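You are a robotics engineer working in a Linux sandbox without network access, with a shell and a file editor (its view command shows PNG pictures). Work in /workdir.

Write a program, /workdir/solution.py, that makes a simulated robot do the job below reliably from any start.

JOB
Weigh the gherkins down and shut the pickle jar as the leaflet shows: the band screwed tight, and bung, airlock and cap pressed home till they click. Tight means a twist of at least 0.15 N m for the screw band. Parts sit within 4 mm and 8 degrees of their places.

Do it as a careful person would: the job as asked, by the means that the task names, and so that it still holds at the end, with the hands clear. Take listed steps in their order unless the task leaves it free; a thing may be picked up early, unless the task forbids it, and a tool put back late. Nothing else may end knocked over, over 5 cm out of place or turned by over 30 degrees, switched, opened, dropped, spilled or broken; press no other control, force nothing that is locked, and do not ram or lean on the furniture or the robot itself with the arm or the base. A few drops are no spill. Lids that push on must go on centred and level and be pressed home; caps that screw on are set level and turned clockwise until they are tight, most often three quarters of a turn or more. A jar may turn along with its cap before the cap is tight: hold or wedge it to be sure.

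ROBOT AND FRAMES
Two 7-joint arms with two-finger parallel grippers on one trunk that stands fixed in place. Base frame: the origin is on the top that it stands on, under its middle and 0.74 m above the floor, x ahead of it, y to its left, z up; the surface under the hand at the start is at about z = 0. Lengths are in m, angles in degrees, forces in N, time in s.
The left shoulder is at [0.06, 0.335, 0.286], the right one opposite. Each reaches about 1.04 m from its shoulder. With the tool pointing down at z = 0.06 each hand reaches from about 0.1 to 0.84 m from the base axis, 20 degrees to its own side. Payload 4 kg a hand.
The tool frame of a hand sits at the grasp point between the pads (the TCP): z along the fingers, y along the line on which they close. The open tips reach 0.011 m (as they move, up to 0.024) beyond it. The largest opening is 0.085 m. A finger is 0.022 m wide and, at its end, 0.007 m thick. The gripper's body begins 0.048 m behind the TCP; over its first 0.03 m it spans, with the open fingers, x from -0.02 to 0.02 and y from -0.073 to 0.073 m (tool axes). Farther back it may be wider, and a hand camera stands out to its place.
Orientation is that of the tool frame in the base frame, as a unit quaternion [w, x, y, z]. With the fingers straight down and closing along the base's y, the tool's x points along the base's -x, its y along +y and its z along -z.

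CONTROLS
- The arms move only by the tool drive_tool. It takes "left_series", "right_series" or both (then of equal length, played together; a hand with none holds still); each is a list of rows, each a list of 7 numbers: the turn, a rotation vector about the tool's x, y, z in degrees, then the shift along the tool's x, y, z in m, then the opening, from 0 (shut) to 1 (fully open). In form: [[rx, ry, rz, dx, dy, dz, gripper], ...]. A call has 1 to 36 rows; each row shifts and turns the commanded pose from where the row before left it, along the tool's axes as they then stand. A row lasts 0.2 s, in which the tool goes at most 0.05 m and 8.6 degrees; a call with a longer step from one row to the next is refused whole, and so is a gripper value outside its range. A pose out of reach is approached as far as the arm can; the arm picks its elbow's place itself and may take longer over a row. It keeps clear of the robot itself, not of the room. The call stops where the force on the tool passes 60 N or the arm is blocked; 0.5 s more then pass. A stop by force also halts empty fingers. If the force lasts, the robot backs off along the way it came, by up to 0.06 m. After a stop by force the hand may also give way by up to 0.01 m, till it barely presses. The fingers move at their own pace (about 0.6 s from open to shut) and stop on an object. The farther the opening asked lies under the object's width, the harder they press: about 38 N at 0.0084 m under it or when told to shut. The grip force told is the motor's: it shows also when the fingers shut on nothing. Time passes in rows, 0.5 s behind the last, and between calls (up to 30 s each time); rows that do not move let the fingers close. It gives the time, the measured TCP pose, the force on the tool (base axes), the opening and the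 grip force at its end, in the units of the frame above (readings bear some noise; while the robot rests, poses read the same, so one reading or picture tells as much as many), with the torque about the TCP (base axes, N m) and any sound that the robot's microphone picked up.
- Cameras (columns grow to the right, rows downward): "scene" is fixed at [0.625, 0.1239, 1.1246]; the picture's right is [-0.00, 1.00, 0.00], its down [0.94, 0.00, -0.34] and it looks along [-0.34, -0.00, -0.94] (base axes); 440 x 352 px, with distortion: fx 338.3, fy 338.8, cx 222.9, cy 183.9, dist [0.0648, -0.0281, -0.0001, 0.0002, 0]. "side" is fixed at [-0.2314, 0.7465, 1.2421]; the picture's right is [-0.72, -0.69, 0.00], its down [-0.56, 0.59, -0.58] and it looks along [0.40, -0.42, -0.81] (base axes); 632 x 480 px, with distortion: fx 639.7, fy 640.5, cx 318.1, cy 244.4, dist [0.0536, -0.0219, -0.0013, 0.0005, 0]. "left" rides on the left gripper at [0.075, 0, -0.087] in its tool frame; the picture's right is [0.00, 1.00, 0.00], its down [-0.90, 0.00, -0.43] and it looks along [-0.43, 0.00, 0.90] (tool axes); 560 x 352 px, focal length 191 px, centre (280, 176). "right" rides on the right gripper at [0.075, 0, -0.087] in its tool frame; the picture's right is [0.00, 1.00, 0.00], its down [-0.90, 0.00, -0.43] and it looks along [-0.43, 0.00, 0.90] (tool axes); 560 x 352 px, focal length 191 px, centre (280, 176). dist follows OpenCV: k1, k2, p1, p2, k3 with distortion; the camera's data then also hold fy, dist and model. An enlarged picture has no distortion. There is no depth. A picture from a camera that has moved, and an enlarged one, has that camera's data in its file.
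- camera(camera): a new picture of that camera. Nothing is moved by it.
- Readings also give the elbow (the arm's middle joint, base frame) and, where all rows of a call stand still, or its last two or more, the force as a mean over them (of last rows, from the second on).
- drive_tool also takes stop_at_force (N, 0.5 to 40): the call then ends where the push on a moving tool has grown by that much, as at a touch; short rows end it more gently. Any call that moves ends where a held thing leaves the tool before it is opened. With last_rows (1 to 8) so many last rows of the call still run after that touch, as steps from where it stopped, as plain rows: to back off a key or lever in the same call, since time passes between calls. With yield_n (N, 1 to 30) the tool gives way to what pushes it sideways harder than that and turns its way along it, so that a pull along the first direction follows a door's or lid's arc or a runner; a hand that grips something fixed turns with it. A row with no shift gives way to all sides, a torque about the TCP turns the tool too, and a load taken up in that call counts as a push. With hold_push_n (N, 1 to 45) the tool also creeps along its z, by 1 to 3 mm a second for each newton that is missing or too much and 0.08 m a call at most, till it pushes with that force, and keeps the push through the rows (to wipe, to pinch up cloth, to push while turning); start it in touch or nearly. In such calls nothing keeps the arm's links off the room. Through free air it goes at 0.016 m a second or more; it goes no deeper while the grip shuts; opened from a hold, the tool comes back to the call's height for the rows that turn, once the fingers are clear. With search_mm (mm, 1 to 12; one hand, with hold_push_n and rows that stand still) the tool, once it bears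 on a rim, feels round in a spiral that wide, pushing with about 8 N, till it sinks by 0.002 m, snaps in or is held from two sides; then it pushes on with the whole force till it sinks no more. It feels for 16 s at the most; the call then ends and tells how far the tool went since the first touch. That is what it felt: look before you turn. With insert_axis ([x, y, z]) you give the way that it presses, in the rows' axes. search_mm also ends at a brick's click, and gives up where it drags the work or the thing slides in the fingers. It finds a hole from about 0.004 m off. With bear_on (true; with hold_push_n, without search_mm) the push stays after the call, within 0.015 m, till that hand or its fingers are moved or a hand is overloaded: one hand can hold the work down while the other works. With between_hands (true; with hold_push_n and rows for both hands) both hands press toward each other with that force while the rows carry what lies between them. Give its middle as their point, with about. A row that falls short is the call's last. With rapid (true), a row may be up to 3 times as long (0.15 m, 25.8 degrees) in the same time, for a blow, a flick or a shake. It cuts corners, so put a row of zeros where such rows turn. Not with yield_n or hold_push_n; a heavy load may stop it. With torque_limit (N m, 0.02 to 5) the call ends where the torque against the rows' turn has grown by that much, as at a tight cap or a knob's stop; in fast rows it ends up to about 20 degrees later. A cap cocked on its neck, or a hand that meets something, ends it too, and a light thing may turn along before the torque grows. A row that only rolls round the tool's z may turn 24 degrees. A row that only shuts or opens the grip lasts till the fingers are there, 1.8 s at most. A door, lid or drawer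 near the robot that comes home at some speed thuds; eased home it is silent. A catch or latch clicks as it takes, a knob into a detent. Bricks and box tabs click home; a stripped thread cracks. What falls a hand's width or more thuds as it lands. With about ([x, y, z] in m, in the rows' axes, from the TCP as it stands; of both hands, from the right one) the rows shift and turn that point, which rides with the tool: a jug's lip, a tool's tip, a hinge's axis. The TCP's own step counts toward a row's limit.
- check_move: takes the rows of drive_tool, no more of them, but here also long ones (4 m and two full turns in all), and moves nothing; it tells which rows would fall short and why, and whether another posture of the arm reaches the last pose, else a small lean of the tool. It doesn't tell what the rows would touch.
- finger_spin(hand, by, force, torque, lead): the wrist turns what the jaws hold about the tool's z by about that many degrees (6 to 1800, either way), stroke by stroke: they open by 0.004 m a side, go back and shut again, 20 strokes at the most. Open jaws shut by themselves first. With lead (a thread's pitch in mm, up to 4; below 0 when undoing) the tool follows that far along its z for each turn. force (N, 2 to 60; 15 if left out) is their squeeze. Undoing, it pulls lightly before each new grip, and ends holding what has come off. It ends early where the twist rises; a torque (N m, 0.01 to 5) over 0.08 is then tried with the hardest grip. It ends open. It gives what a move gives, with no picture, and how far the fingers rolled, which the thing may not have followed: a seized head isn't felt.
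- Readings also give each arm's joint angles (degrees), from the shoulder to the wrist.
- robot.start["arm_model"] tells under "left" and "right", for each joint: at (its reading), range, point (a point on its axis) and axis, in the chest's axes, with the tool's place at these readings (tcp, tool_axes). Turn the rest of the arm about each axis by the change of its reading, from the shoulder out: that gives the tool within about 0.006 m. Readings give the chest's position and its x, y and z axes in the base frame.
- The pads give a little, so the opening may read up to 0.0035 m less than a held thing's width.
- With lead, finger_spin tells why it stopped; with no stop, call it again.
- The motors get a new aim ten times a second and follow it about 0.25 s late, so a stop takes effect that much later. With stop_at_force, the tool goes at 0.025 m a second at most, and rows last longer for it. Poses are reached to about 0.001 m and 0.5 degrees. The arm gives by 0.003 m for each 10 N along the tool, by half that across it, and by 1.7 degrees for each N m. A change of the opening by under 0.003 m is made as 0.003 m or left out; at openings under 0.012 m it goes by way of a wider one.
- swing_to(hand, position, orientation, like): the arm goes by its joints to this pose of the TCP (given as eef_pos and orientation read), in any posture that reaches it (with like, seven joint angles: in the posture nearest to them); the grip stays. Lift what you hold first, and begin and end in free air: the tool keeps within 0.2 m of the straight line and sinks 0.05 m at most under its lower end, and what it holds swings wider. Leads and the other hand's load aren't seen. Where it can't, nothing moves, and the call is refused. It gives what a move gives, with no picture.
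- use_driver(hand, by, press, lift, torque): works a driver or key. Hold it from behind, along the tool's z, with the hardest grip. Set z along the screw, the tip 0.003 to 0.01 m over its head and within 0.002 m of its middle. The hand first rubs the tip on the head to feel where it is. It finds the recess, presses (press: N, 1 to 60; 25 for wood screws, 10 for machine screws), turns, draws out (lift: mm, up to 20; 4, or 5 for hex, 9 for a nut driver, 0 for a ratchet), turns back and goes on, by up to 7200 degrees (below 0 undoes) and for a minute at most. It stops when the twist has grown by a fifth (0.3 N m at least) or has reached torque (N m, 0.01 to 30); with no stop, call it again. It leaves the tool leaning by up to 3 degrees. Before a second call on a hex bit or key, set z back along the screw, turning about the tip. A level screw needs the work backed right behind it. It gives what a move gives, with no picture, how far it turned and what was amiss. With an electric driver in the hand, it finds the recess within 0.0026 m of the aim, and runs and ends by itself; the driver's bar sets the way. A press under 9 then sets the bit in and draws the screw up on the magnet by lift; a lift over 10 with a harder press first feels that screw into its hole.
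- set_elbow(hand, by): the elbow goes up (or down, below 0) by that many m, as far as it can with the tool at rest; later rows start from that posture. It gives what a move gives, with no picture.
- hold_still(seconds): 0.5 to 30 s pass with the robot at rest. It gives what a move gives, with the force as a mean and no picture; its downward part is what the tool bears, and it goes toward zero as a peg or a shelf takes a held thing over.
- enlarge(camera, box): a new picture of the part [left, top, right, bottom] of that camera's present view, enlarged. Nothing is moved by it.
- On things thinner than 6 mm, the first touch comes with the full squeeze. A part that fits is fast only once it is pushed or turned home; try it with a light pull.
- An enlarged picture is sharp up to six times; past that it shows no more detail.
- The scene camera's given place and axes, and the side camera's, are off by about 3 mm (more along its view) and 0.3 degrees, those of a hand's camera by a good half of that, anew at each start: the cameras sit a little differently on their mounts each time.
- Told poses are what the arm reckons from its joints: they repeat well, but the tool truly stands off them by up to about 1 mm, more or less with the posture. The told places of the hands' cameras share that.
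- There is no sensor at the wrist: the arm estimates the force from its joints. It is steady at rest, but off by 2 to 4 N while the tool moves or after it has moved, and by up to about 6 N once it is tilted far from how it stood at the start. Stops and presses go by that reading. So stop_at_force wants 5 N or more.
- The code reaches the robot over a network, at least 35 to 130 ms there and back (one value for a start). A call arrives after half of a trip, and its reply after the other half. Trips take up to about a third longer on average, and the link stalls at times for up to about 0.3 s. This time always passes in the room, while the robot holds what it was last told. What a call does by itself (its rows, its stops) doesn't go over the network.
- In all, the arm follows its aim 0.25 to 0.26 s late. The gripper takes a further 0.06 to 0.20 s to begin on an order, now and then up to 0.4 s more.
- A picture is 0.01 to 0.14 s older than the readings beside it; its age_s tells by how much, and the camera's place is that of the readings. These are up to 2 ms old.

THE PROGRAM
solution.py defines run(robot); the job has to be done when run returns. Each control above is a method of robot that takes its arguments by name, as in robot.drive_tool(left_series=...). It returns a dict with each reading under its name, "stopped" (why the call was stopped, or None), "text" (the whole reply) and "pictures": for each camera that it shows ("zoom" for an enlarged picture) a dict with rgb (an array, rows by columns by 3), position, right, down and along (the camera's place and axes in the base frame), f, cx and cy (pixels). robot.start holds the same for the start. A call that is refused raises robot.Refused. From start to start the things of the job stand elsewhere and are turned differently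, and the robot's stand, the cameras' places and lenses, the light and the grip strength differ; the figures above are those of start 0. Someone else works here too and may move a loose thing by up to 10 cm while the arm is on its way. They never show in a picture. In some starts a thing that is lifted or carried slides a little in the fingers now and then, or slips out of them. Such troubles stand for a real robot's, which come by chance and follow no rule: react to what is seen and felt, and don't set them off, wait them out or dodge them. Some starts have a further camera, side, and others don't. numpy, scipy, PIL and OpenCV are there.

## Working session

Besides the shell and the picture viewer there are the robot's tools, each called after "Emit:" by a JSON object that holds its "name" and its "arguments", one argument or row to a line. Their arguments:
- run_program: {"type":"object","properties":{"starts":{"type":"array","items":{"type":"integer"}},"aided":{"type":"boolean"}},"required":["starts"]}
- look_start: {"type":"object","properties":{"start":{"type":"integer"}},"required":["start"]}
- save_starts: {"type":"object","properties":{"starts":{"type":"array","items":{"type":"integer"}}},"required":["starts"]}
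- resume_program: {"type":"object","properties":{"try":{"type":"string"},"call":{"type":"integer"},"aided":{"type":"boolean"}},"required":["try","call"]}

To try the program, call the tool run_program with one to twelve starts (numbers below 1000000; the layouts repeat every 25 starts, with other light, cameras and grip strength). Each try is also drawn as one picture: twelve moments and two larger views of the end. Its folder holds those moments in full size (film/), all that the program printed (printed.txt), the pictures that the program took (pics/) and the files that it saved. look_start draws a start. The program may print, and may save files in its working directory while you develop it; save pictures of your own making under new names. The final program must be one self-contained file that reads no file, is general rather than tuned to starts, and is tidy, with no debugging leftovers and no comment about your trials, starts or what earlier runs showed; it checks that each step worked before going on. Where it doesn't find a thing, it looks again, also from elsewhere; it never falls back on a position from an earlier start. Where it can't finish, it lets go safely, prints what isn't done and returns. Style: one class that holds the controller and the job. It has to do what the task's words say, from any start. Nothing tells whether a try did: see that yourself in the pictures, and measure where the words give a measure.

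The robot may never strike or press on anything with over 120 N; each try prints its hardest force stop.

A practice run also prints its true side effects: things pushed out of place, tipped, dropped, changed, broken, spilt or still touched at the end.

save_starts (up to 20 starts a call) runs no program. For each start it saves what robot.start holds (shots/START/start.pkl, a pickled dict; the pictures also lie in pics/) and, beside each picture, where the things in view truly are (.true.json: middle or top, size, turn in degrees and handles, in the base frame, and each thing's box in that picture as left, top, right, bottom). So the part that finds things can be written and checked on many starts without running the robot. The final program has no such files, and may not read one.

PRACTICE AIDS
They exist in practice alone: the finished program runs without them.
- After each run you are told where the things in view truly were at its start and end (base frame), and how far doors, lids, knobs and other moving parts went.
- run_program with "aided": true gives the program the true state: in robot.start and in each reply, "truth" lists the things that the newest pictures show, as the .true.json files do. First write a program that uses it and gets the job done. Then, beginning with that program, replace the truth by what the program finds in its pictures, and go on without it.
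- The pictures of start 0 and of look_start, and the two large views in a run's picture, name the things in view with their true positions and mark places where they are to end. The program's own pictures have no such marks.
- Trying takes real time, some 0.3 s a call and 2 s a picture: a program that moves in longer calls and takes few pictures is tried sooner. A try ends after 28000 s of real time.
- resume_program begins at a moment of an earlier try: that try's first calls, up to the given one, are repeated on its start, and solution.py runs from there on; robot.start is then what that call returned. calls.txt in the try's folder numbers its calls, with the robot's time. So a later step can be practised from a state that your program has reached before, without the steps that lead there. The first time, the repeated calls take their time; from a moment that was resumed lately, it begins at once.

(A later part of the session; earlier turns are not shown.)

```bash
cd /workdir; sed -n 420,870p src/e_job.py
```

```text
    def sight(self, view, doubt):
        """Corrects the place of the jar, with all that is on it; tells whether it was seen."""
        names, top = self.landmarks()
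        if "cup" in self.built:
            view = without(view, [(SHAPES["cup"], self.built["cup"])])
        model = [(SHAPES[kind_of(name)], self.built[name]) for name in names]
        motion, support = fit([heightened(view) if "jar" in names else view], model, top, doubt)
        if support < LEAST_SUPPORT:
            return False
        self.built = {name: motion @ pose for name, pose in self.built.items()}
        if "band" in names and "cup" not in self.built:
            name = names[-1]
            around = without(view, [(SHAPES["band"], self.built["band"])])
            pose, support = self.refine(around, name, self.built[name], (1.2, 1.2, 0, 0, 0, 0))
            if support > 0.7:
                self.built[name] = pose
        self.built = {name: shift(z=-motion[2, 3]) @ pose for name, pose in self.built.items()}
        return True

    def sight_jar(self, hand, tool):
        """Looks at the jar past the hand, turned as it will be there, and follows the jar if it has been moved."""
        for distances in ((0.17, 0.2, 0.24, 0.28), (0.3, 0.34), (0.22, 0.26), (0.36, 0.42)):
            names, top = self.landmarks()
            if not self.look_at(hand, top, 0.06, [tool], distances):
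                continue
            view = without(self.zoom(hand, circle(top, 0.066), 0.012), self.load_model(hand))
            if self.sight(view, (3, 3, 0.5, 0, 0, 3 * ("band" in names))):
                if len(self.built) == 1:
                    self.gherkins = gherkin_heading(view, self.built["jar"])
                return
            kind = next(name for name in ("band", "lid", "seal", "grid", "jar") if name in self.built)
            views = [without(view, self.load_model(hand)) for view in self.wide_views(hand)]
            score, pose = spot(views, kind, RESTS[kind][0], top[:2, 3], (0.2, 0.2), 0.002, self.built[kind][2, 3])[0]
            if score > LEAST_SCORE[kind]:
                turn = heading(pose[:, 0]) - heading(self.built[kind][:, 0]) if kind == "band" else 0
                motion = shift(*pose[:2, 3]) @ rot(2, wrap(turn, 180)) @ shift(*-self.built[kind][:2, 3])
                self.built = {name: motion @ pose for name, pose in self.built.items()}
        raise RuntimeError("the jar could not be made out")

    # ------------------------------------------------------------ taking and setting down

    def seats(self, name):
        """The poses in which a part is home on the jar."""
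        seat = SEATS[kind_of(name)]
        centre = shift(*self.built[seat.on][:2, 3], seat.home)
        if kind_of(name) != "weight":
            return centre @ spins()
        sides = centre @ rot(2, self.gherkins) @ spins(2) @ shift(x=0.001)
        taken = [pose for other, pose in self.built.items() if kind_of(other) == "weight"]
        return np.array([side for side in sides if all(side[:, 0] @ pose[:, 0] < 0 for pose in taken)])

    def over_seat(self, name, pose):
        return apart(pose, self.seats(name)[0]) < 0.006

    def seat_choices(self, hand, name, hold, width):
        """The seats that a hand can set a part in, with their costs, best first."""
        seat = SEATS[kind_of(name)]
        tools = self.seats(name) @ np.linalg.inv(hold)
        tools = np.stack([shift(z=up) @ tools for up in (0, seat.entry - seat.home + 0.03)], 1)
        costs = np.maximum(12 - joint_room(arm_joints(hand, tools)).min(1), 0) * 2
        return self.easiest(hand, tools, costs, opening=width + 0.01, loaded=False, fingers=False)

    def grasp_choices(self, name, pose):
        """The ways to take a part that lies in this pose, as (cost, hand, grasp), best first."""
        grasps = GRASPS[kind_of(name)]
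        tools = pose @ grasps.tool
        tools = np.stack([tools, tools @ shift(z=-0.025), tools @ shift(z=-STAND_OFF), shift(z=0.03) @ tools], 1)
        tips = tip_height(tools[:, 0], grasps.width)
        behind_lip = (name == "seal") & (0.1 < tips) & (tips < SEATS["seal"].entry)
        scraping = (lean(pose) > 20) & (tips < 0.0008)
        choices = []
        for hand in HANDS:
            for width in np.unique(grasps.width):
                costs = np.where((grasps.width == width) & ~behind_lip & ~scraping, grasps.cost, np.inf)
                able, costs = self.easiest(hand, tools, costs, gap=0.001, opening=width + GRASP_ROOM, ignore=name,
                                           fingers=pose[2, 3] < 0.1)
                choices += [(cost, hand, grasp) for grasp, cost in zip(able, costs)]
        return sorted(choices)

    def plan(self, name, choices):
        """Of these ways to take a part, the best that also lets it be fitted, as (cost, hand, grasp)."""
        grasps = GRASPS[kind_of(name)]
        plans = []
        for cost, hand, grasp in [choice for choice in choices if grasps.fits[choice[2]]][:60]:
            if len(plans) >= 12 or (plans and cost > min(plans)[0]):
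                break
            _, costs = self.seat_choices(hand, name, np.linalg.inv(grasps.tool[grasp]), grasps.width[grasp])
            plans += [(cost + costs[0], hand, grasp)] if len(costs) else []
        return min(plans, default=None)

    def pick(self, name):
        """Takes a loose part after a close look; tells whether the grasp lets it be fitted."""
        grasps, doubted, barred, seen, misses = GRASPS[kind_of(name)], [], [], False, 0
        for _ in range(24):
            if name not in self.loose:
                self.search(name, doubted)
            choices = [choice for choice in self.grasp_choices(name, self.loose[name]) if choice[1:] not in barred]
            if (misses or not choices) and self.over_seat(name, self.loose[name]):
                raise InterruptedError(f"the {name} could not be taken off the jar")
            if not choices or misses == 4:
                doubted.append(self.loose[name])
                self.search(name, doubted)
                barred, seen, misses = [], False, 0
                continue
            plan = self.plan(name, choices)
            _, hand, grasp = plan or choices[0]
            goal = self.loose[name] @ grasps.tool[grasp]
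            offset = between(self.tool(hand), goal @ shift(z=-STAND_OFF))
            near = seen and np.linalg.norm(offset[:3]) < 0.04 and np.linalg.norm(offset[3:]) < 35
            self.grip(hand, grasps.width[grasp] + GRASP_ROOM if near else FULL_OPENING)
            if not self.travel(hand, goal @ shift(z=-STAND_OFF)):
                barred.append((hand, grasp))
            elif not near:
                seen = self.measure(hand, name)
                misses = misses if seen else 4
            elif self.take(hand, name, goal, grasps.width[grasp]):
                return plan is not None
            else:
                barred.append((hand, grasp))
                seen, misses = False, misses + 1
        raise RuntimeError(f"the {name} could not be picked up")

    def close_on(self, hand, goal, width, soft=False):
        """Goes down to a grasp and shuts the fingers; backs out and says so unless they hold what was meant."""
        self.move(hand, goal @ shift(z=-0.03), stop_at_force=8)
        if self.feel(hand, goal) < 0.0025:
            self.grip(hand, width - 0.01 if soft else 0)
            narrower = width - self.readings[hand + "_opening"]
            if -0.003 < narrower < (0.0095 if soft else 0.0045) and self.readings[hand + "_gripper_force"] > 1.5:
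                return True
            self.grip(hand, width + GRASP_ROOM)
        self.move(hand, goal @ shift(z=-STAND_OFF))
        return False

    def take(self, hand, name, goal, width):
        """Grasps a loose part and lifts it; tells whether it was there."""
        if not self.close_on(hand, goal, width, soft=name == "bung"):
            return False
        lay = self.loose.pop(name)
        missed = between(self.tool(hand), goal) * [1, 0, 1, 0, 1, 0]
        self.held = SimpleNamespace(hand=hand, name=name, width=width, pose=screw(missed) @ np.linalg.inv(goal) @ lay)
        self.move(hand, shift(z=0.03) @ self.tool(hand), 0.01)
        self.measure_hold()
        return True

    def let_go(self, room):
        """Opens the hand a little and backs it out; gives the pose in which the part was left."""
        hand, kind = self.held.hand, kind_of(self.held.name)
        pose = self.tool(hand) @ self.held.pose
        width, self.held = self.held.width, None
        self.grip(hand, self.readings[hand + "_opening"] - 0.002)
        self.grip(hand, width + room)
        away = self.tool(hand) @ shift(z=-0.05) if kind == "cup" else shift(z=0.05) @ self.tool(hand)
        self.move(hand, away, 0.01)
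        return pose

    def free_places(self, rest):
        """Poses in which the held part can be laid on the table, resting in one way, easiest first."""
        hand, kind = self.held.hand, kind_of(self.held.name)
        spots = np.vstack([circle(shift(*self.built["jar"][:2, 3]), radius) for radius in (0.17, 0.21, 0.25, 0.29)])
        others = cKDTree(np.vstack([apply(pose, CLOUDS[kind_of(other)])[:, :2]
                                    for other, pose in {**self.loose, **self.built}.items()]))
        room = others.query(spots[:, :2])[0] - RADII[kind]
        costs = np.where((room > 0.005) & (spots[:, 0] > 0.14), 300 * np.maximum(0.04 - room, 0), np.inf)
        poses = np.array([shift(*place) @ spin @ rest for place in spots for spin in spins(12)])
        tools = poses @ np.linalg.inv(self.held.pose)
        costs = np.where(tip_height(tools, self.held.width) > -0.004, np.repeat(costs, 12), np.inf)
        order, _ = self.easiest(hand, np.stack([tools, shift(z=0.05) @ tools], 1), costs, gap=0.001,
                                opening=self.held.width + GRASP_ROOM)
        return poses[order]

    def put_aside(self, for_regrasp):
        """Lays the part on a free spot of the table; for a regrasp, on one from which it can be fitted."""
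        hand, name, kind = self.held.hand, self.held.name, kind_of(self.held.name)
        for rest, _, _ in RESTS[kind]:
            if lying(rest):
                self.held.pose = min(self.held.pose @ spins(72), key=lambda hold: (rest @ np.linalg.inv(hold))[2, 2])
            poses = self.free_places(rest)[:80:4]
            plans = [self.plan(name, self.grasp_choices(name, pose)) if for_regrasp else (0,) for pose in poses]
            for _, index in sorted((plan[0], index) for index, plan in enumerate(plans) if plan):
                if self.travel(hand, shift(z=0.05) @ poses[index] @ np.linalg.inv(self.held.pose)):
                    self.measure_hold()
                    goal = poses[index] @ np.linalg.inv(self.held.pose)
                    if self.feel(hand, shift(z=-0.002) @ goal) < 0.009:
                        self.let_go(0.02 if kind == "cup" else GRASP_ROOM)
                        self.loose[name] = poses[index]
                        return
                    self.move(hand, shift(z=0.05) @ goal)
        raise RuntimeError(f"there is no free place for the {name}")

    # ------------------------------------------------------------ fitting

    def foot(self):
        """Height of the held part's foot."""
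        return (self.tool(self.held.hand) @ self.held.pose)[2, 3]

    def lower(self, name):
        """Sets the held part into its seat; tells whether it has gone in."""
        hand, seat = self.held.hand, SEATS[kind_of(name)]
        for aside in ((0, 0), (0, 0), (1, 0), (-0.5, 0.9), (-0.5, -0.9)):
            order, _ = self.seat_choices(hand, name, self.held.pose, self.held.width)
            if not len(order):
                return False

            def tool_at(height):
                offset = shift(aside[0] * MM, aside[1] * MM, height - seat.home)
                return offset @ self.seats(name)[order[0]] @ np.linalg.inv(self.held.pose)

            self.sight_jar(hand, tool_at(seat.entry))
            if not self.travel(hand, tool_at(seat.entry + 0.025)):
                return False
            self.measure_hold()
            self.move(hand, tool_at(seat.entry + 0.012), stop_at_force=10)
            self.settle(hand, tool_at(seat.entry + 0.005))
            touched = self.feel(hand, tool_at(seat.home - 0.004)) > 0.0017
            if name in FELT_IN and seat.landed < self.foot() < seat.entry + 0.002:
                down = -self.tool(hand)[2, :3]
                self.drive(hand, np.zeros((8, 6)), hold_push_n=18, search_mm=3, insert_axis=down.tolist())
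                self.ease_off(hand)
            if touched and self.foot() < seat.landed:
                return True
            self.move(hand, tool_at(seat.entry + 0.025), 0.01)
            self.measure_hold()
        return False

    def inspect(self, hand, name, expected):
        """Looks at a part that was left on the jar; gives its pose, or None if it is not there."""
        kind = kind_of(name)
        self.grip(hand, FULL_OPENING)
        centre = shift(*expected[:2, 3], max(expected[2, 3], 0.172))
        tools = [self.tool(hand)] if lean(self.tool(hand)) > 145 else spins(12) @ TOOL_DOWN
        for distances in ((0.16, 0.19, 0.22), (0.26, 0.3)):
            if self.look_at(hand, centre, 0.066, tools, distances):
                view = self.zoom(hand, circle(centre, 0.066), 0.01)
                if kind not in ("seal", "lid", "band"):
                    self.sight(without(view, [(SHAPES[kind], expected)]), (1, 1, 0.5, 0, 0, 1 * ("band" in self.built)))
                pose, support = self.refine(view, kind, expected, (2, 2, 2, 2, 2, 3 * (kind in ("weight", "band"))))
                if support > LEAST_SUPPORT:
                    return pose
            tools = spins(12) @ TOOL_DOWN
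        return None

    def sits(self, name, pose):
        """Whether a part in this pose is level and as deep and as central in its seat as it has to be."""
        seat = SEATS[kind_of(name)]
        seats = self.seats(name)
        nearest = seats[np.argmax(seats[:, :, 0] @ pose[:, 0])]
        turned = abs(wrap(heading(pose[:, 0]) - heading(nearest[:, 0]))) if kind_of(name) == "weight" else 0
        if name == "seal" and circle(pose, 0.057)[:, 2].max() > seat.home + 0.0023:
            return False
        return apart(pose, nearest) < 0.003 and lean(pose) < 4 and turned < 5 and pose[2, 3] < seat.home + 0.003

    def ease_off(self, hand):
        """Takes up the arm's give after a push from above."""
        up = 0.2 * MM * max(self.force(hand)[2], 0) * self.tool(hand)[2, :3]
        self.drive(hand, [[*up, 0, 0, 0]] * 2)

    def press(self, hand, name, clicks):
        """Presses a push fit with the finger tips, and turns it a little while it will not click.

        Tells whether it has clicked since this count of clicks, and is felt at its proper height.
        """
        face, opening, height, width = PUSH_FITS[name]
        seats = self.seats(name)
        tools = seats @ shift(z=face) @ TOOL_DOWN @ shift(z=-tip_reach(opening))
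        order, _ = self.easiest(hand, np.stack([shift(z=0.02) @ tools, tools, tools @ rot(2, 30)], 1),
                                opening=opening, fingers=False)
        if not len(order) or not self.travel(hand, shift(z=0.025) @ tools[order[0]]):
            return False
        goal = tools[order[0]]
        for attempt in range(13):
            if attempt:
                self.grip(hand, width + GRASP_ROOM)
                if not self.close_on(hand, seats[order[0]] @ pinch(shift(z=height), width, 0), width, name == "bung"):
                    break
                self.move(hand, self.tool(hand) @ rot(2, 30))
                self.grip(hand, width + 0.012)
                self.move(hand, shift(z=0.025) @ goal)
            self.grip(hand, opening)
            self.move(hand, shift(z=0.016) @ goal, stop_at_force=8)
            on_top = 0.0005 < self.feel(hand, shift(z=-0.004) @ goal) < 0.017
            for push in PUSHES:
                if on_top and (push == PUSHES[0] or self.clicks == clicks):
                    self.drive(hand, np.zeros((8, 6)), hold_push_n=push)
            self.ease_off(hand)
            down = abs(self.tool(hand)[2, 3] - goal[2, 3]) < 0.003
            self.move(hand, shift(z=0.025) @ goal, 0.01)
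            if self.clicks > clicks or not on_top:
                return on_top and down
        return False

    def finish(self, hand, name, left, clicks):
        """Presses a part that was left on the jar home, or looks how it lies; tells whether it is in its place."""
        seat = SEATS[kind_of(name)]
        expected = shift(*left[:2, 3], seat.home) @ rot(2, heading(left[:, 0]))
        self.loose[name] = shift(z=seat.landed - seat.home) @ expected
        if name in PUSH_FITS and self.press(hand, name, clicks):
            pose = self.seats(name)[0]
        else:
            pose = self.inspect(hand, name, expected)
            if pose is None:
                self.search(name, [])
                return False
            if (name in PUSH_FITS and self.clicks == clicks) or not self.sits(name, pose):
                self.loose[name] = pose
                return False
        del self.loose[name]
        self.built[name] = shift(*pose[:2, 3], seat.home) @ rot(2, heading(pose[:, 0]))
        return True

    def recover(self, name):
        """Finds a part again that has slipped out of the hand; tells whether it has fallen into its place."""
        fallen = self.loose.pop(name)
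        hand = min(HANDS, key=lambda side: np.linalg.norm(self.tool(side)[:3, 3] - fallen[:3, 3]))
        if self.tool(hand)[2, 3] < 0.07 or apart(fallen, self.built["jar"]) < 0.1:
            self.move(hand, shift(z=0.06) @ self.tool(hand), stop_at_force=10)
        if self.over_seat(name, fallen):
            return self.finish(hand, name, fallen, self.clicks)
        self.loose[name] = shift(*fallen[:2, 3])
        self.search(name, [])
        return False

    def try_part(self, name):
        """Picks a part up, sets it in its seat and checks it; tells whether it is in its place."""
        clicks = self.clicks
        if not self.pick(name) or not self.lower(name):
            self.put_aside(for_regrasp=True)
            return False
        hand = self.held.hand
        left = self.let_go(RELEASE_ROOM.get(kind_of(name), 0.012))
        return self.finish(hand, name, left, clicks)

    def fit_part(self, name):
        for _ in range(8):
            try:
                if self.try_part(name):
                    return
            except InterruptedError:
                if self.recover(name):
                    return
        raise RuntimeError(f"the {name} would not go into its place")

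    def plan_stroke(self):
        """The hand, the grasp on a lug and the angle of the longest clockwise stroke of the band."""
        grasps = [spin @ pinch(shift(0.062, 0, 0.03) @ flip, 0.012, 0) for spin in spins(2) for flip in spins(2)]
        strokes = []
        for hand in HANDS:
            gaps = self.clearance(hand, opening=0.03, fingers=False)
            for grasp in grasps:
                tools = self.built["band"] @ rot(2, -np.arange(-10, 240, 10)) @ grasp
                joints = arm_joints(hand, tools)
                able = (joint_room(joints) > 3) & (gaps(joints) > 0.01)
                able &= joint_room(arm_joints(hand, shift(z=STAND_OFF) @ tools)) > 0
                able[1:] &= np.abs(np.diff(joints, axis=0)).max(1) < 60
                angle = 10 * np.argmin(np.r_[able, False]) - 20
                moving = np.abs(self.joints(hand) - PARKED)[:6].max() > 3
                strokes.append((angle + 100 * moving * (angle > 60), angle, hand, grasp))
        return max(strokes, key=itemgetter(0))[1:]

    def twist(self, hand, most, lightly, running):
        """Turns the held band clockwise along its thread; gives the angle and whether it became tight.

        Unless lightly, the hand bears down on the band, which holds the jar fast on the table. running gathers
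        the torques that the band takes while it runs free.
        """
        centre, start = self.built["band"][:3, 3], self.tool(hand)
        bearing = {} if lightly else {"hold_push_n": 30}

        def torque():
            arm = self.tool(hand)[:3, 3] - centre
            return np.cross(arm, self.force(hand))[2] + self.readings[hand + "_wrist_torque"][2]

        self.drive(hand, np.zeros((8 if bearing else 1, 6)), **bearing)
        running.append(torque())
        turned, high = 0, 0
        while (turned < most or high) and high < 2:
            angle = 2 if high else 8 if lightly else 5
            sink = BAND_LEAD * angle / 720 * lightly
            step = between(start, shift(z=-sink) @ swivel(centre, -angle / 2) @ start)
            free = self.drive(hand, [step, step], **bearing)
            turned += angle
            high = high + 1 if not free or torque() - np.median(running[-25:]) > TIGHT_TWIST else 0
            running += [] if high else [torque()]
        self.ease_off(hand)
        if high:
            self.move(hand, swivel(centre, 1.5) @ self.tool(hand))
        return (heading(start[:, 1]) - heading(self.tool(hand)[:, 1]) + 20) % 360 - 20, high > 0

    def tighten(self):
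        """Screws the band down stroke by stroke until the twist rises, and checks that it has sunk."""
        turned, running = 0, []
        for _ in range(14):
            most, hand, grasp = self.plan_stroke()
            if most < 20 or not self.travel(hand, shift(z=0.05) @ self.built["band"] @ grasp):
                break
            self.grip(hand, 0.026)
            tight = False
            if self.close_on(hand, self.built["band"] @ grasp, 0.012):
                lightly = turned < 80
                angle, tight = self.twist(hand, min(most, 120) if lightly else most, lightly, running)
                turned += angle
                self.built["band"] = shift(z=-BAND_LEAD * angle / 360) @ self.built["band"] @ rot(2, -angle)
                self.grip(hand, 0.024)
                self.move(hand, shift(z=0.05) @ self.tool(hand), 0.01)
            pose = self.inspect(hand, "band", self.built["band"])
            if pose is None:
                self.sight_jar(hand, self.tool(hand))
                continue
            drift = shift(*(pose - self.built["band"])[:2, 3])
            self.built = {name: drift @ place for name, place in self.built.items()}
            self.built["band"] = shift(*pose[:3, 3]) @ rot(2, heading(pose[:, 0]))
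            if tight and not lightly and pose[2, 3] < BAND_DOWN and lean(pose) < 3:
                return
        raise RuntimeError("the band could not be screwed tight")

    # ------------------------------------------------------------ the whole job

    def work(self):
        for hand in HANDS:
            self.swing(hand, PARKED)
            self.grip(hand, FULL_OPENING)
        self.survey()
        for name in STEPS:
            self.fit_part(name)
            if name == "band":
                self.tighten()
            self.done.append(name)

    def clear_away(self):
        """Lays down what is still held and takes both hands out of the way."""
        if self.held:
            self.put_aside(for_regrasp=False)
        for hand in HANDS:
            self.park(hand)

    def run(self):
        for task in (self.work, self.clear_away):
            try:
                task()
            except (RuntimeError, InterruptedError, self.robot.Refused) as trouble:
                print("Stopped:", trouble)
        left = [name for name in STEPS if name not in self.done]
        print("Not done: " + ", ".join(left) if left else "The gherkins are weighed down and the jar is shut.")


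def run(robot):
    PickleJarJob(robot).run()
```

```bash
cd /workdir; cat src/a_geom.py; cat tmp/sw.py; cat dev/wrap.py; cat tmp/bh3.py
```

```text
"""Weighs the gherkins down and shuts the pickle jar, as its leaflet shows.

Lengths are in metres unless a name or a note says millimetres, angles are in
degrees, and poses are 4 x 4 matrices in the robot's base frame.
"""
import heapq
from operator import itemgetter
from types import SimpleNamespace

import cv2
import numpy as np
from scipy.spatial import cKDTree
from scipy.spatial.transform import Rotation

MM = 0.001
HANDS = ("left", "right")
OTHER = {"left": "right", "right": "left"}


# ---------------------------------------------------------------- geometry

def rot(axis, degrees):
    """Turn about axis 0, 1 or 2; an array of angles gives an array of poses."""
    angle = np.radians(np.asarray(degrees, float))
    pose = np.broadcast_to(np.eye(4), angle.shape + (4, 4)).copy()
    i, j = (axis + 1) % 3, (axis + 2) % 3
    pose[..., i, i] = pose[..., j, j] = np.cos(angle)
    pose[..., j, i] = np.sin(angle)
    pose[..., i, j] = -np.sin(angle)
    return pose


def shift(x=0.0, y=0.0, z=0.0):
    pose = np.eye(4)
    pose[:3, 3] = x, y, z
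    return pose


def swivel(point, degrees):
    """Turn about the upright through a point."""
    return shift(*point) @ rot(2, degrees) @ shift(*-point)


def screw(step):
    """Pose from a shift and a rotation vector in degrees."""
    pose = shift(*step[:3])
    pose[:3, :3] = cv2.Rodrigues(np.radians(np.asarray(step[3:], float)))[0]
    return pose


def between(a, b):
    """Shift and rotation vector that lead from pose a to pose b, in a's axes."""
    step = np.linalg.inv(a) @ b
    turn = Rotation.from_matrix(step[:3, :3]).as_rotvec(degrees=True)
    return np.r_[step[:3, 3], turn]


def line(a, b, pace=0.04, turn=7.0):
    """Evenly spaced poses on the straight way from a to b, without a."""
    step = between(a, b)
    count = int(max(np.linalg.norm(step[:3]) / pace, np.linalg.norm(step[3:]) / turn)) + 1
    return [a @ screw(step * (i + 1) / count) for i in range(count)]


def apply(pose, points):
    return np.asarray(points) @ pose[:3, :3].T + pose[:3, 3]


def wrap(degrees, period=360.0):
    return (degrees + period / 2) % period - period / 2


def heading(vector):
    return np.degrees(np.arctan2(vector[1], vector[0]))


def lean(pose):
    """Angle between a pose's z axis and straight up."""
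    return np.degrees(np.arccos(np.clip(pose[2, 2], -1, 1)))


def spins(count=24):
    return rot(2, np.arange(count) * 360 / count)


def circle(pose, radius, count=24):
    return (pose @ spins(count) @ [radius, 0, 0, 1])[:, :3]


def apart(a, b):
    """Distance between two poses, seen from above."""
    return float(np.hypot(*(a[:2, 3] - b[:2, 3])))


# ---------------------------------------------------------------- the robot

SHOULDER = {"left": np.array([0.06, 0.335, 0.286]), "right": np.array([0.06, -0.335, 0.286])}
JOINT_SIGNS = {"left": np.array([-1, 1, 1, 1, 1, 1, 1]), "right": np.array([1, 1, -1, 1, -1, 1, -1])}
UPPER_ARM, FOREARM, HAND_LENGTH = 0.4208, 0.3143, 0.3095
JOINT_LOW = np.array([-150, -60, -90, 20, -140, 12, -168])
JOINT_HIGH = np.array([150, 110, 90, 142, 140, 113, 168])
PARKED = np.array([0.0, -30, 0, 90, 0, 100, 0])
FULL_OPENING = 0.085
GRASP_ROOM = 0.014
TOOL_DOWN = rot(1, 180)
CAMERA_MOUNT = shift(0.075, 0, -0.0877) @ rot(1, -25.5) @ rot(2, 90)
HAND_LENS = np.array([[191.2, 0, 280], [0, 191.2, 176], [0, 0, 1]])
HAND_PICTURE = (560, 352)


def arm_frames(hand, joints):
    """Elbow, wrist and tool poses for joint angles that all count about +z or +y."""
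    q = np.moveaxis(np.asarray(joints, float), -1, 0)
    elbow = shift(*SHOULDER[hand]) @ rot(2, q[0]) @ rot(1, q[1]) @ rot(2, q[2]) @ shift(z=UPPER_ARM)
    wrist = elbow @ rot(1, q[3]) @ rot(2, q[4]) @ shift(z=FOREARM)
    return elbow, wrist, wrist @ rot(1, q[5]) @ rot(2, q[6] + 180) @ shift(z=HAND_LENGTH)


def arm_joints(hand, tool):
    """Joint angles that put the tool at these poses with the elbow straight up."""
    tool = np.asarray(tool)
    x, y, z = np.moveaxis(tool[..., :3, 3] - HAND_LENGTH * tool[..., :3, 2] - SHOULDER[hand], -1, 0)
    cosine = (x * x + y * y + z * z - UPPER_ARM ** 2 - FOREARM ** 2) / (2 * UPPER_ARM * FOREARM)
    bend = np.arccos(np.clip(cosine, -1, 1))
    rise = np.arctan2(np.hypot(x, y), z) - np.arctan2(FOREARM * np.sin(bend), UPPER_ARM + FOREARM * np.cos(bend))
    swing = np.arctan2(y, x)
    rest = rot(1, -np.degrees(rise + bend)) @ rot(2, -np.degrees(swing)) @ tool
    return np.degrees(np.stack([
        swing, rise, 0 * rise, bend, np.arctan2(rest[..., 1, 2], rest[..., 0, 2]),
        np.arccos(np.clip(rest[..., 2, 2], -1, 1)), np.arctan2(-rest[..., 2, 1], rest[..., 2, 0])], -1))


def joint_room(joints):
    """Degrees left to the nearest limit; below zero the pose is out of reach."""
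    return np.minimum(joints - JOINT_LOW, JOINT_HIGH - joints).min(-1)


def strain(hand, tool):
    """How awkward these tool poses are for an arm; endless where they are out of reach."""
    joints = arm_joints(hand, tool)
    room = joint_room(joints)
    across = np.maximum(-np.sign(SHOULDER[hand][1]) * tool[..., 1, 3], 0)
    awkward = 0.4 * np.maximum(20 - room, 0) + 0.03 * np.abs(joints[..., 4]) + 0.01 * np.abs(joints[..., 6])
    return np.where(room > 0, awkward + 0.05 * np.maximum(60 - joints[..., 3], 0) + 40 * across, np.inf)


def detours(hand, joints):
    """Postures near a given one that take the hand up, back or aside, out of the way of things."""
    tool = arm_frames(hand, joints)[2]
    tools = [shift(z=up) @ tool for up in (0.03, 0.07, 0.14, 0.24)] + [tool @ shift(z=-back) for back in (0.06, 0.14)]
    tools += [shift(*place) @ tool for aside, up in ((0.05, 0.05), (0.16, 0.06), (0.1, 0.2))
              for place in circle(shift(z=up), aside, 6)]
    folded = [joints + part * (PARKED - joints) * [0, 1, 1, 1, 1, 1, 0] for part in (0.3, 0.6, 1.0)]
    return [posture for posture in [*arm_joints(hand, np.array(tools)), *folded] if joint_room(posture) > -3]


def tip_reach(opening):
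    """How far the finger tips stand out beyond the TCP at this opening."""
    return 0.011 + np.sqrt(0.05715 ** 2 - (opening / 2 - 0.0049) ** 2) - 0.0437


def tip_height(tools, width):
    """How high the finger tips stay while they shut on a thing of this width."""
    half = (width + GRASP_ROOM) / 2 + 0.007
    return (tools[:, 2, 3] + tools[:, 2, 2] * (tip_reach(width) - 0.0043) - 0.0043
            - 0.0066 * np.abs(tools[:, 2, 0]) - half * np.abs(tools[:, 2, 1]))


def hand_balls(opening):
    """Balls (x, y, z, radius) that cover the hand, in the tool frame; the pads come first."""
    tip, half = tip_reach(opening), opening / 2
    balls = [(x, side * (half + 0.0035), tip - back, 0.0055)
             for side in (-1, 1) for x in (-0.006, 0.006) for back in (0.0055, 0.016, 0.027)]
    for side in (-1, 1):
        balls += [(0, side * (half + 0.006), tip - 0.044, 0.016),
                  (0, side * (half * 0.8 + 0.02), tip - 0.066, 0.022),
                  (0, side * (half * 0.2 + 0.044), -0.07, 0.023),
                  (0.05, side * 0.025, -0.165, 0.034)]
    balls += [(0.075, 0, -0.1, 0.032)]
    balls += [(0, 0, -back, 0.048) for back in (0.1, 0.14, 0.18, 0.22, 0.26, 0.31)]
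    return np.array(balls)


PAD_BALLS = 12


def arm_balls(hand, joints, carried):
    """Balls that cover the arm in each posture: those given in the tool frame, then the links."""
    elbow, wrist, tool = arm_frames(hand, np.atleast_2d(joints))
    elbow, wrist = elbow[:, None, :3, 3], wrist[:, None, :3, 3]
    along = np.linspace(0.2, 1, 5)[:, None]
    centres = np.concatenate([carried[:, :3] @ tool[:, :3, :3].transpose(0, 2, 1) + tool[:, None, :3, 3],
                              wrist + along * (elbow - wrist),
                              SHOULDER[hand] + along * (elbow - SHOULDER[hand])], 1)
    return centres, np.r_[carried[:, 3], np.full(10, 0.058)]
exec(open('/workdir/dev/off.py').read())
import re,sys
rows=[]
for r in sorted(glob.glob('/workdir/runs/04[34]_start*')):
    T={int(l.split()[0]):float(l.split()[1]) for l in open(r+'/calls.txt') if l[0].isdigit()}
    last={}
    L=[l for l in open(r+'/log.txt')]
    for l in L:
        m=re.match(r' *(\d+) +\. (swing|drive) (\w) \(([-\d.]+),([-\d.]+),([-\d.]+).*?(\[[-\d ]+\])?$',l.strip('\n'))
        if not m: continue
        n=int(m[1]); h={'l':'left','r':'right'}[m[3]]; p=np.array([float(m[i]) for i in (4,5,6)])
        if m[2]=='swing':
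            q=np.array(l[l.rindex('[')+1:l.rindex(']')].split(),float)
            if h in last and np.linalg.norm(last[h][1]-lastp[h])<3:
                a=last[h][0]; P=arm_frames(h,np.linspace(a,q,30))[2][:,:3,3]; d=(P[-1]-P[0])/(np.linalg.norm(P[-1]-P[0])+1e-9)
                rows.append((np.linalg.norm(np.cross(P-P[0],d),axis=1).max(),min(P[0,2],P[-1,2])-P[:,2].min(),T[n]-T[n-1],np.abs(q-a).max(),np.abs(q-a)[:4].max(),r[-7:],n))
            last[h]=(q,p)
        lastp=globals().setdefault('lastp',{}); lastp[h]=p
rows.sort(key=lambda r:-r[0]); print(len(rows))
for r in rows[:25]: print('dev %.3f sink %.3f dt %.1f dq %.0f dq4 %.0f %s %d'%r)
rows.sort(key=lambda r:-r[1])
for r in rows[:8]: print('dev %.3f sink %.3f dt %.1f dq %.0f dq4 %.0f %s %d'%r)


# ======== DEV ONLY
import sys, json, time, traceback, pickle
from PIL import Image
_out=sys.stdout; _log=open('log.txt','w',buffering=1)
np.set_printoptions(precision=1,suppress=True,linewidth=200)
J=PickleJarJob; D=SimpleNamespace(n=0,pic=0,truth={},job=None,depth=0,t0=time.process_time(),start={})
NAMES={'pressing grid':'grid','rubber seal':'seal','jar lid':'lid','screw band':'band','rubber bung':'bung','airlock cup':'cup','airlock float':'float','airlock cap':'cap','seal holder':'cross','airlock holder':'rack','pickle jar':'jar','leaflet':'leaflet','marble weight':'weight'}
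def L(*a): print(f"{D.n:4d}",' '*D.depth,*a,file=_log)
def P(p): return 'None' if p is None else f"({p[0,3]*1e3:.1f},{p[1,3]*1e3:.1f},{p[2,3]*1e3:.1f} y{heading(p[:,0]):.0f} t{lean(p):.1f})"
def TR(k): return ' '.join(f"T({t['centre'][0]*1e3:.0f},{t['centre'][1]*1e3:.0f},{t['centre'][2]*1e3:.0f} f{t['foot_top_z'][0]*1e3:.0f} y{t['yaw']:.0f} t{t['tilt']})" for t in D.truth.get(k,[]))
def F(x):
    if isinstance(x,np.ndarray) and x.shape==(4,4): return P(x)
    if isinstance(x,(float,np.floating)): return f"{x:.4g}"
    if isinstance(x,tuple): return '('+','.join(map(F,x))+')'
    if isinstance(x,(str,int,bool,np.bool_,np.integer,type(None))): return str(x)
    return '.'
_call=J.call
def call(s,control,**a):
    D.job=s
    try: r=_call(s,control,**a)
    except s.robot.Refused as e: D.n+=1; L('REFUSED',control,str(e)[:200]); raise
    except InterruptedError as e: D.n+=1; L('SLIP',control,str(e),[P(s.tool(h)) for h in HANDS]); raise
    D.n+=1
    if r.get('truth') and control in('enlarge','camera'):
        D.truth={}
        for t in r['truth']: D.truth.setdefault(NAMES[t['name']],[]).append(t)
    ex=[l[:150] for l in r['text'].split('\n') if not l.startswith(('left','right','chest','t:','taken','stopped in row')) and 'of its own' not in l and control!='enlarge']
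    if r['stopped'] and 'as much as was asked' not in r['stopped']: ex.append(r['stopped'][:200])
    if ex: L('  >>',control,ex)
    if control=='enlarge':
        D.pic=D.n; pic=r['pictures']['zoom']; Image.fromarray(pic['rgb']).save(f'v{D.n}.png',compress_level=1)
        json.dump({**{k:(v.tolist() if hasattr(v,'tolist') else v) for k,v in pic.items() if k!='rgb'},'tool':{h:s.tool(h).tolist() for h in HANDS},'q':{h:s.joints(h).tolist() for h in HANDS},'w':{h:s.readings[h+'_opening'] for h in HANDS},'cal':s.camera_error.get(a['camera'],np.eye(4)).tolist(),'camera':a['camera'],'truth':r.get('truth'),'held':s.held and [s.held.name,s.held.pose.tolist()],'built':{k:v.tolist() for k,v in s.built.items()},'loose':{k:v.tolist() for k,v in s.loose.items()}},open(f'v{D.n}.json','w'))
    if control in('drive_tool','swing_to'):
        h=a.get('hand') or [k for k in a if k.endswith('series')][0][:-7]
        L('   .',control[:5],h[0],P(s.tool(h)),'F',s.force(h),'w%.1f/%.0f'%(s.readings[h+'_opening']*1e3,s.readings[h+'_gripper_force']),'STOP' if r['stopped'] else '',np.round(s.joints(h)).astype(int) if control=='swing_to' else 'Mz%.2f'%s.readings[h+'_wrist_torque'][2])
    return r
J.call=call
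_fit=fit
def fit(views,model,frame,doubt):
    m,su=_fit(views,model,frame,doubt); L('   f v%d'%D.pic,[float(d) for d in doubt],'su %.2f'%su,between(frame,m@frame)*[1e3,1e3,1e3,1,1,1]); return m,su
def hook(name,after=None):
    f=getattr(J,name)
    def g(s,*a,**k):
        if name in('fit_part','tighten','recover'): pickle.dump({k:v for k,v in vars(s).items() if k not in('robot','readings','work')},open(f'state{D.n}.pkl','wb'))
        if name in('fit_part','pick','lower','search','put_aside','press','tighten','twist','recover'): L('{',name,*map(F,a))
        D.depth+=1
        try: r=f(s,*a,**k)
        finally: D.depth-=1
        L('=',name,*[x for x in a if isinstance(x,str)],'->',F(r),after(s,*a) if after else ''); return r
    setattr(J,name,g)
for n in('fit_part','pick','lower','put_aside','press','tighten','twist','close_on','calibrate','plan','sits','recover'): hook(n)
hook('survey',lambda s:' '.join(k+P(v) for k,v in {**s.built,**s.loose}.items()))
hook('search',lambda s,n,w:P(s.loose[n]))
hook('measure',lambda s,h,n:P(s.loose[n])+TR(kind_of(n)))
hook('measure_hold',lambda s:s.held.name+P(s.tool(s.held.hand)@s.held.pose)+TR(kind_of(s.held.name)))
hook('sight',lambda s,*a:P(s.built['jar'])+TR('jar'))
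hook('inspect',lambda s,h,n,e:TR(kind_of(n)))
hook('feel',lambda s,*a,**k:P(s.tool(s.held.hand)@s.held.pose) if s.held else '')
_cand=J.candidates
def cand(s,views,name,*a):
    r=_cand(s,views,name,*a); L('   c',name,[(round(sc,2),np.round(p[:2,3]*1e3).tolist()) for sc,p in r[:2]]); return r
J.candidates=cand
_route=J.route
def route(s,h,q,room):
    r=_route(s,h,q,room)
    if r is None: L('NO ROUTE',room,h,s.joints(h),q,s.clearance(h)(np.array([s.joints(h),q]))*1e3)
    return r
J.route=route
def run(robot):
    job=J(robot)
    try: job.run()
    except Exception: traceback.print_exc(file=_log); print(traceback.format_exc()[-500:])
    L('END',job.done,'t',job.readings['t'],'cpu',time.process_time()-D.t0)
__name__='x'
exec(open('/workdir/tmp/bh.py').read())
def one(i):
    f,c,t,v,P=items[i]
    T=v.tool; Ti=np.linalg.inv(T)
    tr=apply(Ti,np.array(t['centre']))
    H=np.array(c['held'][1])
    def err(M): return (apply(Ti@M@T@H,np.array([0,0,0.011]))-tr)*1e3
    e0=err(np.eye(4))
    if e0[2]<-2.2 and e0[0]>2: return None
    def S(e): return '(%4.1f,%4.1f)'%(e[0],e[2])
    out=f"{f[14:-5]:18s} w{v.w*1e3:.1f} lean{180-lean(T):3.0f} prior{S(e0)}"
    res=[]
    for big,extras in (((5, 0.4, 5, 0.6, 8, 1),(0.02,)),((5, 0.4, 5, 0.6, 8, 1),(0.02,0.045,0.07)),((1.2, 0.4, 5, 0.6, 8, 1),(0.02,0.045,0.07)),((1.2, 0.4, 5, 0.6, 8, 1),(0.05,))):
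        motion,support=np.eye(4),0.24
        for doubt in ((1, 0.4, 0.4, 0.4, 0.6, 0.7), big):
            fs=[]
            for x in extras:
                sq=np.eye(4); sq[1,1]=np.clip(v.w/0.028+x,0.3,1)
                fs.append(fit([v],[(SHAPES['bung'],T@sq@H)],T@shift(z=0.015),doubt))
            found=max(fs,key=lambda a:a[1])
            if found[1]>support+0.06: motion,support=found
        out+=f" | su{support:.2f} {S(err(motion))}"; res.append(np.linalg.norm(err(motion)[[0,2]]))
    return out,res
import concurrent.futures as cf
R=[]
with cf.ThreadPoolExecutor(2) as p:
    for o in p.map(one,range(len(items))):
        if o:
            R.append(o[1])
            if max(o[1])>1.5: print(o[0])
R=np.array(R); print(len(R),np.sqrt((R**2).mean(0)),np.median(R,0),R.max(0))
```

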